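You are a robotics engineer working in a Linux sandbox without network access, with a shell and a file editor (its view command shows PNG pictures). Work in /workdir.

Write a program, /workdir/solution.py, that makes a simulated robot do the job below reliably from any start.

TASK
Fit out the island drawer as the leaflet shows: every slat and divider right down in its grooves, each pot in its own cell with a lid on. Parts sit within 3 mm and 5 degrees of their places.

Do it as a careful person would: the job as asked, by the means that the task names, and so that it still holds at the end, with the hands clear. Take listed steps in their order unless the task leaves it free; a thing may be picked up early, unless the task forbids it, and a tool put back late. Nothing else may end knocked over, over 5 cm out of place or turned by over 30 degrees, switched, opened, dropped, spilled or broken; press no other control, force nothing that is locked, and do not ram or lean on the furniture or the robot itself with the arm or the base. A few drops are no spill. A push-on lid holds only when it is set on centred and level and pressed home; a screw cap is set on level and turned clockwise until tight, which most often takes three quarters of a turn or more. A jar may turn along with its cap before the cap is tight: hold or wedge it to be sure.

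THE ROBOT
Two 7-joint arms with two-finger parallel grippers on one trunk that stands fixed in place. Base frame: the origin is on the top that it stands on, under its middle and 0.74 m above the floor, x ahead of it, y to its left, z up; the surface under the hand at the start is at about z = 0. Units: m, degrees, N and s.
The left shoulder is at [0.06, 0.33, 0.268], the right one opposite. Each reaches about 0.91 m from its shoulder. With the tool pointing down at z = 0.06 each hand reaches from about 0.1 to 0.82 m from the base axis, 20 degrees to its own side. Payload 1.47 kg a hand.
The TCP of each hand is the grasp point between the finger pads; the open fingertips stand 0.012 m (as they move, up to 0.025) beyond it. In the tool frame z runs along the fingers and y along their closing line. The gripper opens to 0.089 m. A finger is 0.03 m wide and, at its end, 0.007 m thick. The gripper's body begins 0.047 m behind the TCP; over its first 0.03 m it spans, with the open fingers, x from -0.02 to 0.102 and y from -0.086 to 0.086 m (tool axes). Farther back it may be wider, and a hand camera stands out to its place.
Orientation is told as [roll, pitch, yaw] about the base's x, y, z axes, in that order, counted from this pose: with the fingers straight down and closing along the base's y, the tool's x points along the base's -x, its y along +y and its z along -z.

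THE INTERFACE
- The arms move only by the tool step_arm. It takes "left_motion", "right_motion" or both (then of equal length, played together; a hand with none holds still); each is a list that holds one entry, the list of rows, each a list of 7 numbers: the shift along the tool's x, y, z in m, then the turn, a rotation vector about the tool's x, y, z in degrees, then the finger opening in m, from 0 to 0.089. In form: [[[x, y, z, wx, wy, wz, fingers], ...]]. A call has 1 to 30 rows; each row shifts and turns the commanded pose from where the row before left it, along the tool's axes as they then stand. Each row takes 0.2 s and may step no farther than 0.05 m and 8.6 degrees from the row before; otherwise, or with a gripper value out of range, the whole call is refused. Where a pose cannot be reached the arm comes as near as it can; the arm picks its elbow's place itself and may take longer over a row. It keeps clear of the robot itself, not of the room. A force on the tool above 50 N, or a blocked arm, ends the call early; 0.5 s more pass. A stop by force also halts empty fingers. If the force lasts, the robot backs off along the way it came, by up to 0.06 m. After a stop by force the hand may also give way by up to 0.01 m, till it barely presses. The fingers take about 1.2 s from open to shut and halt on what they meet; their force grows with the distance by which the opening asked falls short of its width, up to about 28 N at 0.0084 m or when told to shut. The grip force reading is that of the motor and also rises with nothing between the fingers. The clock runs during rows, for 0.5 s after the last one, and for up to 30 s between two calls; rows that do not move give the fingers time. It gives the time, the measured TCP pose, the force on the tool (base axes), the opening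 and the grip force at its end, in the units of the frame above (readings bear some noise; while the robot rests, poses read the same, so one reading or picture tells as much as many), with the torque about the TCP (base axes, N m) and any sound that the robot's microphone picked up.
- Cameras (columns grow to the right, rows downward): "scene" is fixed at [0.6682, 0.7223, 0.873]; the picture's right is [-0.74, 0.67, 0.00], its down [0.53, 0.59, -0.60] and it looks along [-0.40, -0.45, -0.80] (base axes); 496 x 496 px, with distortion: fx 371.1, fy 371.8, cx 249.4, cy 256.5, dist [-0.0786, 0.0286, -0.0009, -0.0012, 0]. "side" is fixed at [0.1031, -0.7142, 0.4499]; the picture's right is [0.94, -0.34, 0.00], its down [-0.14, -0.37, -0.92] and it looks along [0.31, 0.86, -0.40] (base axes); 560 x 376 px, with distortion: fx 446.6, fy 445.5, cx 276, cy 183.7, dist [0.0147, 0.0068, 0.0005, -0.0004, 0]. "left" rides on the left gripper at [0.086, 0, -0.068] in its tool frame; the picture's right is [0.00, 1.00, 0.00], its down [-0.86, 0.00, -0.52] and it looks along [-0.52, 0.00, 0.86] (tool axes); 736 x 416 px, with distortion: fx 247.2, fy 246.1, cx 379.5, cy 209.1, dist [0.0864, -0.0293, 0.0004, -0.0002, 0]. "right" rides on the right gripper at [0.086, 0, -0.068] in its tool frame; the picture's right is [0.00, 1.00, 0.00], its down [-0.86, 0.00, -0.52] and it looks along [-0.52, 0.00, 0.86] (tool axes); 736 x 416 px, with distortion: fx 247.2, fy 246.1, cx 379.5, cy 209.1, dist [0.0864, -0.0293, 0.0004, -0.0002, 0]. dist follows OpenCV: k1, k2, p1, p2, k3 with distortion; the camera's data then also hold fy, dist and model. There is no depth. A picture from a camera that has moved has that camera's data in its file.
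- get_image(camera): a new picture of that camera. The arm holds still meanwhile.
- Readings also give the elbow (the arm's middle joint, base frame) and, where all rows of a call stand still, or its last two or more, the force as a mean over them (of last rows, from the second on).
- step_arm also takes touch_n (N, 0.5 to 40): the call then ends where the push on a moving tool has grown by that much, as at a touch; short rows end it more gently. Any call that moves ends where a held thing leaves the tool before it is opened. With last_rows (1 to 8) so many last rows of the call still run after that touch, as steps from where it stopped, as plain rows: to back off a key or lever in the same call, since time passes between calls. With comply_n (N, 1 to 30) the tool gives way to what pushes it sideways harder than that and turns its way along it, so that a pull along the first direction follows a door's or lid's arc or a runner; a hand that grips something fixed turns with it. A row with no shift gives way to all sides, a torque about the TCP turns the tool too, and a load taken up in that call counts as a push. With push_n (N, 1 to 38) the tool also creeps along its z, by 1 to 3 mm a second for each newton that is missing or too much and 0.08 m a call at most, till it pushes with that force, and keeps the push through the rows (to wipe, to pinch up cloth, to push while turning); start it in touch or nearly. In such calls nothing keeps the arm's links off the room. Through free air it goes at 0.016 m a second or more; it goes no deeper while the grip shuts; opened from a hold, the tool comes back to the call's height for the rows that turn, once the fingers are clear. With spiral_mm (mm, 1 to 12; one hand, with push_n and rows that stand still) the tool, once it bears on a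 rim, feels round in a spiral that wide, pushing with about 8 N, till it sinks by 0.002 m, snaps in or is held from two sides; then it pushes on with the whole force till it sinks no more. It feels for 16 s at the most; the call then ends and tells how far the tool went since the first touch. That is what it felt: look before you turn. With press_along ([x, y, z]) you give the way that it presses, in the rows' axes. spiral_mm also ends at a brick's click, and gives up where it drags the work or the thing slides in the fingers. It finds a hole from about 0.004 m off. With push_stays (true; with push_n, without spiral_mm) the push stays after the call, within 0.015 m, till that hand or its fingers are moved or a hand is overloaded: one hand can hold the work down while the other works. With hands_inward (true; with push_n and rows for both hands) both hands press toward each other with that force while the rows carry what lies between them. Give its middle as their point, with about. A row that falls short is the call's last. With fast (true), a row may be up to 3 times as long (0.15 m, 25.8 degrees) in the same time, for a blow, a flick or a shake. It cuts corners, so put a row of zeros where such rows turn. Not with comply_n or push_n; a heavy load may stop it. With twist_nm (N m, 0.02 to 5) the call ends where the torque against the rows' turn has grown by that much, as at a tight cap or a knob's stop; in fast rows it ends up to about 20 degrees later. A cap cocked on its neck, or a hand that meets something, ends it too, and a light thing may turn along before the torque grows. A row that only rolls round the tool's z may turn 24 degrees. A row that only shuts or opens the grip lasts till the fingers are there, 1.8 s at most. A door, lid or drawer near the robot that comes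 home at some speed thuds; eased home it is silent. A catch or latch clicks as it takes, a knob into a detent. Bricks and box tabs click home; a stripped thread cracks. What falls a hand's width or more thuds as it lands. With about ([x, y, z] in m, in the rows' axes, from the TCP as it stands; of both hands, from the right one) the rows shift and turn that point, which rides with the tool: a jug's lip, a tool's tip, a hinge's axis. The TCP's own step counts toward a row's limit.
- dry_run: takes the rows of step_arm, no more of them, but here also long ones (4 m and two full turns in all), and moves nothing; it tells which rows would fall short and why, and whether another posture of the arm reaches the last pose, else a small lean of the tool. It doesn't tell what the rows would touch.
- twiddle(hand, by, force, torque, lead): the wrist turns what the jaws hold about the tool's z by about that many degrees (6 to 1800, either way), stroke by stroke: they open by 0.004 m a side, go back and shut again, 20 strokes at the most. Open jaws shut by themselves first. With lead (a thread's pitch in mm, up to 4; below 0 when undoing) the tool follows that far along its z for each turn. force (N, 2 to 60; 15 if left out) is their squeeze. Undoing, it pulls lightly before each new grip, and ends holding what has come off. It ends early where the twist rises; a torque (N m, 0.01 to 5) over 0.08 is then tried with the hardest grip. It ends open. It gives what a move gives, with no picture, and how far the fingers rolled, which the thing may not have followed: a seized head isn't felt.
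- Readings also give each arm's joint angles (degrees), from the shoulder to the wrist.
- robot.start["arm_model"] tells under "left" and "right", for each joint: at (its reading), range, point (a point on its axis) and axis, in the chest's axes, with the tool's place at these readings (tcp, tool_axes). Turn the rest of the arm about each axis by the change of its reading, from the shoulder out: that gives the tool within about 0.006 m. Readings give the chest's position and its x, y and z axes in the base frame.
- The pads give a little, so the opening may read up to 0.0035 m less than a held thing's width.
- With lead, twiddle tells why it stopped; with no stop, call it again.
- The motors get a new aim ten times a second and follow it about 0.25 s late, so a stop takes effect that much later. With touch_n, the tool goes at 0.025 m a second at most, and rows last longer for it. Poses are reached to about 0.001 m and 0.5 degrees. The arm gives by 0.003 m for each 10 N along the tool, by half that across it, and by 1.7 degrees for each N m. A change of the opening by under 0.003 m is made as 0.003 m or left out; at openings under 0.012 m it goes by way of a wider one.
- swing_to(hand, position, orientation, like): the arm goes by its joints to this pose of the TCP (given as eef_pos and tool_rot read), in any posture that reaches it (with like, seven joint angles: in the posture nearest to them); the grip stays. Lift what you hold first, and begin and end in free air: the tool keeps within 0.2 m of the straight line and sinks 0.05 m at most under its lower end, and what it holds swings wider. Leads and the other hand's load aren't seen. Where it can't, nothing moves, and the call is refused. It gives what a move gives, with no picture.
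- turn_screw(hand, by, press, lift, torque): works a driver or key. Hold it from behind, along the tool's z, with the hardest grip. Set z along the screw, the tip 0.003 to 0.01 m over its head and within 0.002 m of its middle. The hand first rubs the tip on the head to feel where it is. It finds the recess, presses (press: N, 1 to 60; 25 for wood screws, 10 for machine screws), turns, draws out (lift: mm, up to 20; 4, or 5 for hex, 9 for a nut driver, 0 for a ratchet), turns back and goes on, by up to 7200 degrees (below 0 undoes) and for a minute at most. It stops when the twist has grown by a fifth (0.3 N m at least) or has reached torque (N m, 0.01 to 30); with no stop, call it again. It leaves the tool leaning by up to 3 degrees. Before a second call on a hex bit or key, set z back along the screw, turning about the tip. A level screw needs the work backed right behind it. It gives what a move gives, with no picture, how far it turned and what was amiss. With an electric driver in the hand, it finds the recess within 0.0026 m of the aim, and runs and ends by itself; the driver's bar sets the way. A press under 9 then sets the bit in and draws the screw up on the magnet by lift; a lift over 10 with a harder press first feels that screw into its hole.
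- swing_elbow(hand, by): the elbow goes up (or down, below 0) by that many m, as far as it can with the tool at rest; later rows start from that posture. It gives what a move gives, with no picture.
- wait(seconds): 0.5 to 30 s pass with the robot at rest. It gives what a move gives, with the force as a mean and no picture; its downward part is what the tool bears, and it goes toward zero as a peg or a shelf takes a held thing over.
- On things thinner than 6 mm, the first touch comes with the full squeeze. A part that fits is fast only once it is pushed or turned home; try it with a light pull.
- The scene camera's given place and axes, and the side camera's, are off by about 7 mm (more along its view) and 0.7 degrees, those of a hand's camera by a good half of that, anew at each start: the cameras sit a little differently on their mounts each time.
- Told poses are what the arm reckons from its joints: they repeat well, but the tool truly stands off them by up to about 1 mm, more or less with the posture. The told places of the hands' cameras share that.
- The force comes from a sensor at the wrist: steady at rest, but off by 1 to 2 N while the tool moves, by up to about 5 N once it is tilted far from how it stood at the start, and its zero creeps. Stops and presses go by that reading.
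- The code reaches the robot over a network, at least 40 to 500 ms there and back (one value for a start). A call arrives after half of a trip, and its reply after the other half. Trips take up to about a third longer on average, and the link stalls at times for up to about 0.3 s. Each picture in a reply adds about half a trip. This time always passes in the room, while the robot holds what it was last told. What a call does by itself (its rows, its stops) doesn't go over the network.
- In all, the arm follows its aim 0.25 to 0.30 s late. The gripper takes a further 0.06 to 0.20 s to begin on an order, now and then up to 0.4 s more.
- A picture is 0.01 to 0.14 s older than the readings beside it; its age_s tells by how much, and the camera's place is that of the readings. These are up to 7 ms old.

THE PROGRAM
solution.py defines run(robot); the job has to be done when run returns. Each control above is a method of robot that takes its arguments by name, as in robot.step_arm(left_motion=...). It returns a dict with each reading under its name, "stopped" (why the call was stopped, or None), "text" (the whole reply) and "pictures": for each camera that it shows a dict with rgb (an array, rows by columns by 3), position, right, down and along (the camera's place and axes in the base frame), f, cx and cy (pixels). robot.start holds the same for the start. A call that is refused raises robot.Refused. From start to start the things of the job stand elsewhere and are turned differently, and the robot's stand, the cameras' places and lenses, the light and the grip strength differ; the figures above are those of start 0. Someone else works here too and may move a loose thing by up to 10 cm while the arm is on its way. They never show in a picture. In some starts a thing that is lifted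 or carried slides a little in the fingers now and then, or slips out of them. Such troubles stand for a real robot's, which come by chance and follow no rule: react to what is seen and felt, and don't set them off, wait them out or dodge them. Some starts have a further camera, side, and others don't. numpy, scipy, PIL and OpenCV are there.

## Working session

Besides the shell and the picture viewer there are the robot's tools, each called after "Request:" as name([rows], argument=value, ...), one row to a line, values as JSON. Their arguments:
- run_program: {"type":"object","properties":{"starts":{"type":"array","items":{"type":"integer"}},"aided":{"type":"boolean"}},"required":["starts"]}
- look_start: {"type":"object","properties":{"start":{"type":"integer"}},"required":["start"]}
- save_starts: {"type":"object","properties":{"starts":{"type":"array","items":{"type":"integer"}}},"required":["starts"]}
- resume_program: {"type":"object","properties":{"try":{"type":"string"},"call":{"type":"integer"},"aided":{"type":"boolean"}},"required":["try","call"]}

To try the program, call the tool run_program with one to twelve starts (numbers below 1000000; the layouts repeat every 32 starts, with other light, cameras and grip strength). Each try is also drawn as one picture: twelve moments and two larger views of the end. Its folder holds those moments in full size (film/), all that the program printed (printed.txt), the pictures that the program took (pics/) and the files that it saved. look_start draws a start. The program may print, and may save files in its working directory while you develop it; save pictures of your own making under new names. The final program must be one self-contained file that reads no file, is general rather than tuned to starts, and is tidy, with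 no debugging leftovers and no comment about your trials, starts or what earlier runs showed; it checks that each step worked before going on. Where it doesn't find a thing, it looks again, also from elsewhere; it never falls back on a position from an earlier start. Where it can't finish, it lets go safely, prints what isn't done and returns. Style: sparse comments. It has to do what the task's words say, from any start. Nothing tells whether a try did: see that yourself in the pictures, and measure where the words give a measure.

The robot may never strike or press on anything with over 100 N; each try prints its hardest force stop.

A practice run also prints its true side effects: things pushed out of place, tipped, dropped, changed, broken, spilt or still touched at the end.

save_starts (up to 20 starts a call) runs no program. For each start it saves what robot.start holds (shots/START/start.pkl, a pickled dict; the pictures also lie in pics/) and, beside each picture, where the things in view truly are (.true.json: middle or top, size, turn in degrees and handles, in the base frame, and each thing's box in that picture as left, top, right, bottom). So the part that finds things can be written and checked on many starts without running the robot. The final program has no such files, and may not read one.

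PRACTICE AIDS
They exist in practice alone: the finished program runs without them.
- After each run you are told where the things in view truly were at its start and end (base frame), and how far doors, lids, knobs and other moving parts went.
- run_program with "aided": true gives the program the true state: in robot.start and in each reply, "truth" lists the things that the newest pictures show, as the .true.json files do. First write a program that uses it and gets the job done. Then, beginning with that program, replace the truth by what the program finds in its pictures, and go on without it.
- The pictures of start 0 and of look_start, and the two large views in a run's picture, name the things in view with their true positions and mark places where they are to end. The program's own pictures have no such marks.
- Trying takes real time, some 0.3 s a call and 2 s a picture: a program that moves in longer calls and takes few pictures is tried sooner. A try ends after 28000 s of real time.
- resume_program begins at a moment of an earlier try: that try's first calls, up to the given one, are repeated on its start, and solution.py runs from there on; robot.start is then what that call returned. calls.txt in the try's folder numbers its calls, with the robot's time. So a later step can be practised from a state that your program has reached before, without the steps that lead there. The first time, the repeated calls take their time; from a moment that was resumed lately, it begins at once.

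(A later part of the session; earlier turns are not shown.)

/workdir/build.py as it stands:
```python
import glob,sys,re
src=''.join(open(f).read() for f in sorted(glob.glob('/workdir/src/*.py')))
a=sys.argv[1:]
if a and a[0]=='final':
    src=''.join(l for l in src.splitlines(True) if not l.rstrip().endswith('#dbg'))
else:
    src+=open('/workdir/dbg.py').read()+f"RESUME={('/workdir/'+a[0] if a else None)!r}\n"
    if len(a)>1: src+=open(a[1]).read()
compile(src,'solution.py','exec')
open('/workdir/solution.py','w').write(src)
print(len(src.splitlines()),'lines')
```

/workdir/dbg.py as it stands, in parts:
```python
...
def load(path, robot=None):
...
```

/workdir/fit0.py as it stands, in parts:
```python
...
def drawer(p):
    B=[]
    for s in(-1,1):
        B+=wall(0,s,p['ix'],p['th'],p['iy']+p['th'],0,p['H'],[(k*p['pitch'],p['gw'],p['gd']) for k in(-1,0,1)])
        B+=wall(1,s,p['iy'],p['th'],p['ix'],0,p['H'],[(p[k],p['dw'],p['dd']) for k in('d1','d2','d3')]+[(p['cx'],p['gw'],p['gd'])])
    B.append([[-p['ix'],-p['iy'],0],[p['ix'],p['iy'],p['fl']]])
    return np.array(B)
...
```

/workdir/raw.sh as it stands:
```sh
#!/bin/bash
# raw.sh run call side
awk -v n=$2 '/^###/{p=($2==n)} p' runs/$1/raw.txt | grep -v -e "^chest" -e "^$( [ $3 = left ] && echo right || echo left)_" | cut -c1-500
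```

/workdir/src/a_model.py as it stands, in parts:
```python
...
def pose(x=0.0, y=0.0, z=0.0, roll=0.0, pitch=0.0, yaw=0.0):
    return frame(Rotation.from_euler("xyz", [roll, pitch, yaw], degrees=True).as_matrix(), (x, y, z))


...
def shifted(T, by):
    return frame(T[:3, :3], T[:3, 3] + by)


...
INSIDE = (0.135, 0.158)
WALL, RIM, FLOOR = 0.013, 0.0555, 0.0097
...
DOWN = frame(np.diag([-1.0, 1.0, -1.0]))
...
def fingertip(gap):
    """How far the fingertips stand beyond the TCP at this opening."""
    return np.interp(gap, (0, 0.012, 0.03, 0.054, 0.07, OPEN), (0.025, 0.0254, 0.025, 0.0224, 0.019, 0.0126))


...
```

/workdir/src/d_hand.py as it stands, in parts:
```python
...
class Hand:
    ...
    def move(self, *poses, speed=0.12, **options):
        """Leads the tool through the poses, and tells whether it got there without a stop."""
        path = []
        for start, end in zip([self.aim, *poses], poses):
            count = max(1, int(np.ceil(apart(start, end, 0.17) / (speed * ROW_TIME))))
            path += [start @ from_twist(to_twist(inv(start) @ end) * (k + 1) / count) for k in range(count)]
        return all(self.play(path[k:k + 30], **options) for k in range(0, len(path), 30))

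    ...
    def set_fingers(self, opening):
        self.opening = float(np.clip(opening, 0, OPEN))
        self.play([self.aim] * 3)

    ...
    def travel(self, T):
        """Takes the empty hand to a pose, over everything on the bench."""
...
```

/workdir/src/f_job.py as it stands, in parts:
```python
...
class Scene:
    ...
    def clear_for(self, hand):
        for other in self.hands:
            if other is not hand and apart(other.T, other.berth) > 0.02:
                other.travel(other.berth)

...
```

View /tmp/a.png

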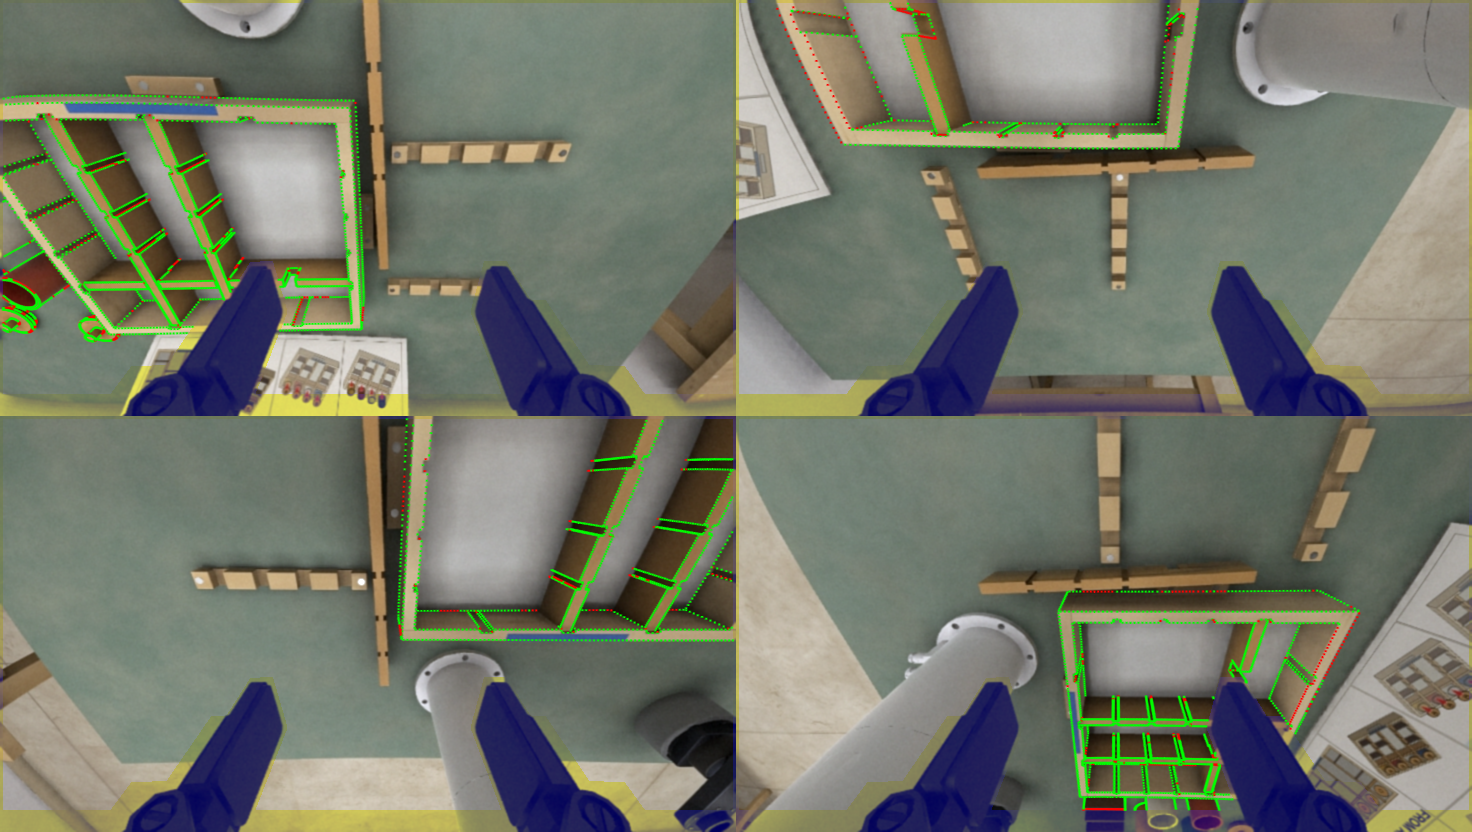

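```bash
cd /workdir && for c in 181 204; do ./raw.sh 011_start23 $c left; done; ./raw.sh 011_start22 91 left;  ./raw.sh 011_start22 90 left
```

```text
### 181 step_arm {'left_motion': ([-0.0001, 0.0, 0.0502, -0.0001, -0.0047, 0.0077], 11, 0.026000000000000002), 'touch_n': 4} 
 clock: 325.3
left_eef_pos: [0.2508, 0.4469, 0.0733]
left_tool_rot: [0.2, 0.0, -177.6]
left_ft_force: [0.0, -0.1, 0.6]
left_ft_torque: [-0.08, 0.0, 0.02]
left_finger_gap: 0.0258
left_finger_force: 0.4
left_joint angles: [-30.2, -35.7, -2.0, 176.5, -1.6, 39.3, -28.2]
left_elbow: [-0.052, 0.2671, 0.5368]
left joints allow a turn about the tool's z of: [190.0, -190.0]
stopped in row 6 (left hand): the force on the tool changed by as much as was asked; the commanded pose now lies on the row's line, as far along as the tool got
### 204 step_arm {'left_motion': ([0.0001, -0.0001, 0.0501, -0.0005, -0.0024, -0.0028], 11, 0.026000000000000002), 'touch_n': 4} 
 clock: 365.4
left_eef_pos: [0.2713, 0.4479, 0.0734]
left_tool_rot: [-0.1, -0.1, -177.7]
left_ft_force: [-0.2, 0.1, 0.5]
left_ft_torque: [-0.1, -0.01, 0.01]
left_finger_gap: 0.0262
left_finger_force: 0.2
left_joint angles: [-28.2, -30.0, -1.2, 173.2, -1.2, 36.9, -26.0]
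left_elbow: [-0.03, 0.2831, 0.548]
left joints allow a turn about the tool's z of: [190.0, -230.0]
stopped in row 6 (left hand): the force on the tool changed by as much as was asked; the commanded pose now lies on the row's line, as far along as the tool got
### 91 wait {'seconds': 1} 
 clock: 207.0
left_eef_pos: [0.4331, 0.2487, 0.0727]
left_tool_rot: [0.0, 0.2, 90.2]
left_ft_force: [-0.2, -0.1, 0.7]
left_mean force: [-0.07, 0.09, 0.32]
left_ft_torque: [-0.04, 0.08, -0.01]
left_finger_gap: 0.0121
left_finger_force: 27.5
left_joint angles: [-7.8, -0.3, 20.1, 146.5, 0.5, 33.8, -77.9]
left_elbow: [0.1099, 0.3188, 0.5611]
### 90 step_arm {'left_motion': ([-0.0001, -0.0003, 0.0294, -0.0, -0.0, -0.0], 13, 0.0), 'touch_n': 4} 
 clock: 205.1
left_eef_pos: [0.4329, 0.2487, 0.0727]
left_tool_rot: [0.0, 0.1, 90.2]
left_ft_force: [0.0, 0.0, 0.8]
left_ft_torque: [0.16, 0.04, -0.02]
left_finger_gap: 0.0121
left_finger_force: 27.5
left_joint angles: [-7.8, -0.3, 20.1, 146.5, 0.3, 33.8, -77.8]
left_elbow: [0.1099, 0.3188, 0.5611]
left joints allow a turn about the tool's z of: [90.0, -250.0]
stopped in row 10 (left hand): the force on the tool changed by as much as was asked; the commanded pose now lies on the row's line, as far along as the tool got
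```

```bash
cd /workdir && cat > x2.py <<'E'
def experiment(job):
    hand = job.hands[0]
    job.clear_for(hand)
    D = job.drawer.T
    for gap in (0.026, 0.062):
      for yaw, ds in ((0, (3, 6, 8, 10, 12, 14, 17, 20, 25, 30, 36)), (90, (13, 16.5, 19, 22))):
        first = True
        for d in ds:
            y = INSIDE[1] - d / 1000 - (gap / 2 if yaw == 0 else 0)
            T = D @ pose(0.03, y, RIM + fingertip(gap) + 0.006, yaw=yaw) @ DOWN
            if first:
                hand.travel(shifted(T, 0.03 * Z)); hand.set_fingers(gap); first = False
            hand.move(T, speed=0.05)
            ok = hand.move(shifted(T, -0.046 * Z), speed=0.012, touch_n=3)
            L = inv(D) @ hand.T
            print(gap, yaw, d, ok, 'dist', round((INSIDE[1] - L[1, 3] - (gap / 2 if yaw == 0 else 0)) * 1e3, 1), 'depth', round((RIM - L[2, 3] + fingertip(gap)) * 1e3, 1), hand.wrench[:3])
            hand.move(T, speed=0.05)
E
python3 build.py runs/011_start8/k0067_cp0.pkl x2.py
```

```text
1301 lines
```

Request:
resume_program(try="011_start8", call=67, aided=true)

```text
start 8: the program ran to its end; ended at 382 s after 106 calls; force stops 0; side effects: none; picture: runs/012_start8/film.png
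truly, at the start (base frame, m): cross slat middle [0.293, 0.577, 0.025], turned 0.0 degrees; grooved slat middle [0.33, 0.485, 0.025], turned 0.0 degrees; grooved slat middle [0.33, 0.531, 0.025], turned -180.0 degrees; grooved slat middle [0.33, 0.623, 0.025], turned 0.0 degrees; walnut divider middle [0.21, 0.015, 0.024], turned 0.0 degrees; walnut divider middle [0.21, -0.027, 0.024], turned 0.0 degrees; walnut divider middle [0.21, -0.069, 0.024], turned 0.0 degrees; walnut divider middle [0.21, -0.111, 0.024], turned 0.0 degrees; walnut divider middle [0.21, -0.153, 0.024], turned 0.0 degrees; blue spice pot middle [0.395, -0.069, 0.027], turned -78.0 degrees; oak pot lid middle [0.308, -0.213, 0.013], turned -91.0 degrees; white spice pot middle [0.31, 0.003, 0.027], turned -70.0 degrees; oak pot lid middle [0.401, -0.179, 0.013], turned -104.0 degrees; red spice pot middle [0.395, 0.007, 0.027], turned -93.0 degrees; oak pot lid middle [0.48, -0.005, 0.013], turned -94.0 degrees; yellow spice pot middle [0.303, -0.076, 0.027], turned -86.0 degrees
truly, at the end (base frame, m): cross slat middle [0.293, 0.577, 0.025], turned 0.0 degrees; grooved slat middle [0.33, 0.485, 0.025], turned 0.0 degrees; grooved slat middle [0.33, 0.531, 0.025], turned -180.0 degrees; grooved slat middle [0.33, 0.623, 0.025], turned 0.0 degrees; walnut divider middle [0.21, 0.015, 0.024], turned 0.0 degrees; walnut divider middle [0.21, -0.027, 0.024], turned 0.0 degrees; walnut divider middle [0.21, -0.069, 0.024], turned 0.0 degrees; walnut divider middle [0.21, -0.111, 0.024], turned 0.0 degrees; walnut divider middle [0.21, -0.153, 0.024], turned 0.0 degrees; blue spice pot middle [0.395, -0.069, 0.027], turned -78.0 degrees; oak pot lid middle [0.308, -0.213, 0.013], turned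 -91.0 degrees; white spice pot middle [0.31, 0.003, 0.027], turned -70.0 degrees; oak pot lid middle [0.401, -0.179, 0.013], turned -104.0 degrees; red spice pot middle [0.395, 0.007, 0.027], turned -93.0 degrees; oak pot lid middle [0.48, -0.005, 0.013], turned -94.0 degrees; yellow spice pot middle [0.303, -0.076, 0.027], turned -86.0 degrees
0.026 0 3 False dist 3.0 depth -0.6 [-0.4 -0.1  0.6]
0.026 0 6 False dist 5.4 depth -0.5 [-0.4  0.   1. ]
0.026 0 8 False dist 8.4 depth 7.3 [-0.4  0.1  0.7]
0.026 0 10 False dist 10.0 depth 7.1 [-0.3 -0.1  0.5]
0.026 0 12 False dist 12.3 depth 7.4 [-0.6 -0.2  0.8]
0.026 0 14 False dist 13.4 depth 7.2 [-0.2  0.   0.3]
0.026 0 17 True dist 17.0 depth 39.6 [-0.2 -0.2  0.2]
0.026 0 20 True dist 20.4 depth 39.6 [-0.5 -0.3  0. ]
0.026 0 25 True dist 25.2 depth 39.9 [-0.1 -0.4  0.4]
0.026 0 30 True dist 30.5 depth 40.6 [0.  0.  0.3]
0.026 0 36 True dist 36.6 depth 40.1 [-0.4 -0.1  0.1]
0.026 90 13 False dist 12.8 depth -0.6 [-0.6 -0.3  0.7]
0.026 90 16.5 True dist 16.4 depth 40.2 [-0.6  0.1  0.3]
0.026 90 19 True dist 18.8 depth 39.8 [-0.5  0.   0.2]
0.026 90 22 True dist 22.1 depth 39.8 [-0.3  0.   0.4]
0.062 0 3 False dist 2.8 depth -0.3 [-0.7  0.6  0.6]
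0.062 0 6 False dist 6.4 depth 0.3 [-1.1 -1.5  0.3]
0.062 0 8 False dist 7.7 depth 7.1 [-0.7 -1.   0.5]
0.062 0 10 False dist 9.8 depth 7.5 [-0.6 -0.2  0.4]
0.062 0 12 False dist 11.9 depth 7.3 [-1.1  0.   1.3]
0.062 0 14 True dist 14.1 depth 39.5 [-0.4 -0.2 -0.1]
0.062 0 17 True dist 17.3 depth 40.0 [-0.4 -0.2  0.4]
0.062 0 20 True dist 20.2 depth 39.5 [-0.2 -0.1  0.2]
0.062 0 25 True dist 25.0 depth 40.1 [-0.2 -0.2  0.5]
0.062 0 30 True dist 30.0 depth 40.2 [-0.3 -0.2  0.6]
0.062 0 36 True dist 35.9 depth 40.2 [-0.5 -0.2  0.4]
0.062 90 13 False dist 13.4 depth -0.5 [-0.2 -0.5  0.7]
0.062 90 16.5 True dist 16.1 depth 39.5 [-0.6  0.   0.3]
0.062 90 19 True dist 18.4 depth 40.0 [-0.4 -0.3  0.3]
0.062 90 22 True dist 21.1 depth 40.2 [-0.3 -0.5  0.4]
```

```bash
cd /workdir && cat > t12.py <<'E'
import glob,re,numpy as np
np.set_printoptions(suppress=True,precision=2,linewidth=170)
R={}
for d in sorted(glob.glob('runs/01[01]_*')):
    first=False
    for l in open(d+'/log.txt'):
        w=l.split()
        if len(w)<2: continue
        if w[1]=='==': name=w[3] if w[4]!='pot' else 'pot'; yaw=float(w[-1]); first=True; side='left' in l
        if w[1]=='inhand' and first and 'true' in l:
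            first=False
            v,t=[np.array(x.split(),float) for x in re.findall(r'\[(.*?)\]',l)[:2]]
            if abs(t).max()>20: continue
            c,s=np.cos(np.radians(yaw)),np.sin(np.radians(yaw))
            tl=np.array([c*t[0]+s*t[1],-s*t[0]+c*t[1],t[2]])
            R.setdefault(name,[]).append(np.r_[tl,tl+v[:3]])
for k,v in R.items():
    v=np.array(v);print(k,len(v),'rms measured',np.sqrt((v[:,:3]**2).mean(0)),'unmeasured',np.sqrt((v[:,3:]**2).mean(0)),'max',abs(v).max(0),'median z',np.median(v[:,2]),np.median(v[:,5]))
E
python3 t12.py; grep -h '"size"' -A4 shots/0/pics/*scene*.true.json | tr -d ' \n' | cut -c1-600; python3 -c "
import json,glob
for t in json.load(open(glob.glob('/workdir/shots/0/pics/*scene*.true.json')[0]))[:6]: print(t)" | cut -c1-250
```

```text
cross 9 rms measured [0.94 0.61 1.23] unmeasured [0.98 0.62 0.87] max [1.7  1.1  2.7  1.61 0.99 1.27] median z 0.9 0.84
grooved 23 rms measured [0.57 0.48 0.95] unmeasured [0.67 0.64 0.78] max [1.1  0.8  1.6  1.44 1.76 1.3 ] median z 0.8 0.6500000000000001
divider 34 rms measured [1.44 0.5  4.67] unmeasured [1.42 0.76 3.72] max [ 3.4   1.1  17.4   3.39  2.21 15.61] median z 1.35 0.8400000000000001
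pot 24 rms measured [0.64 0.44 1.3 ] unmeasured [0.71 0.59 1.35] max [1.2  1.2  2.6  1.42 1.26 2.45] median z 1.0 1.045
lid 23 rms measured [0.88 0.6  0.89] unmeasured [0.85 0.73 0.63] max [2.   1.5  2.4  2.25 1.53 1.5 ] median z -0.5 -0.040000000000000036
{"time_s":0.0,"things":[{"name":"crossslat","centre":[0.332,0.577,0.025],"size":[0.323,0.012,0.042],"yaw":0.0,"tilt":0,"foot_top_z":[0.004,0.046],"box":[265,313,362,410]},{"name":"groovedslat","centre":[0.33,0.485,0.025],"size":[0.277,0.012,0.042],"yaw":0.0,"tilt":0,"foot_top_z":[0.004,0.046],"box":[246,294,329,373]},{"name":"groovedslat","centre":[0.33,0.531,0.025],"size":[0.277,0.012,0.042],"yaw":-180.0,"tilt":0,"foot_top_z":[0.004,0.046],"box":[260,306,343,387]},{"name":"groovedslat","centre":[0.33,0.623,0.025],"size":[0.277,0.012,0.042],"yaw":0.0,"tilt":0,"foot_top_z":[0.004,0.046],"box":[Traceback (most recent call last):
  File "<string>", line 3, in <module>
    for t in json.load(open(glob.glob('/workdir/shots/0/pics/*scene*.true.json')[0]))[:6]: print(t)
             ~~~~~~~~~~~~~~~~~~~~~~~~~~~~~~~~~~~~~~~~~~~~~~~~~~~~~~~~~~~~~~~~~~~~~~~~^^^^
KeyError: slice(None, 6, None)
```

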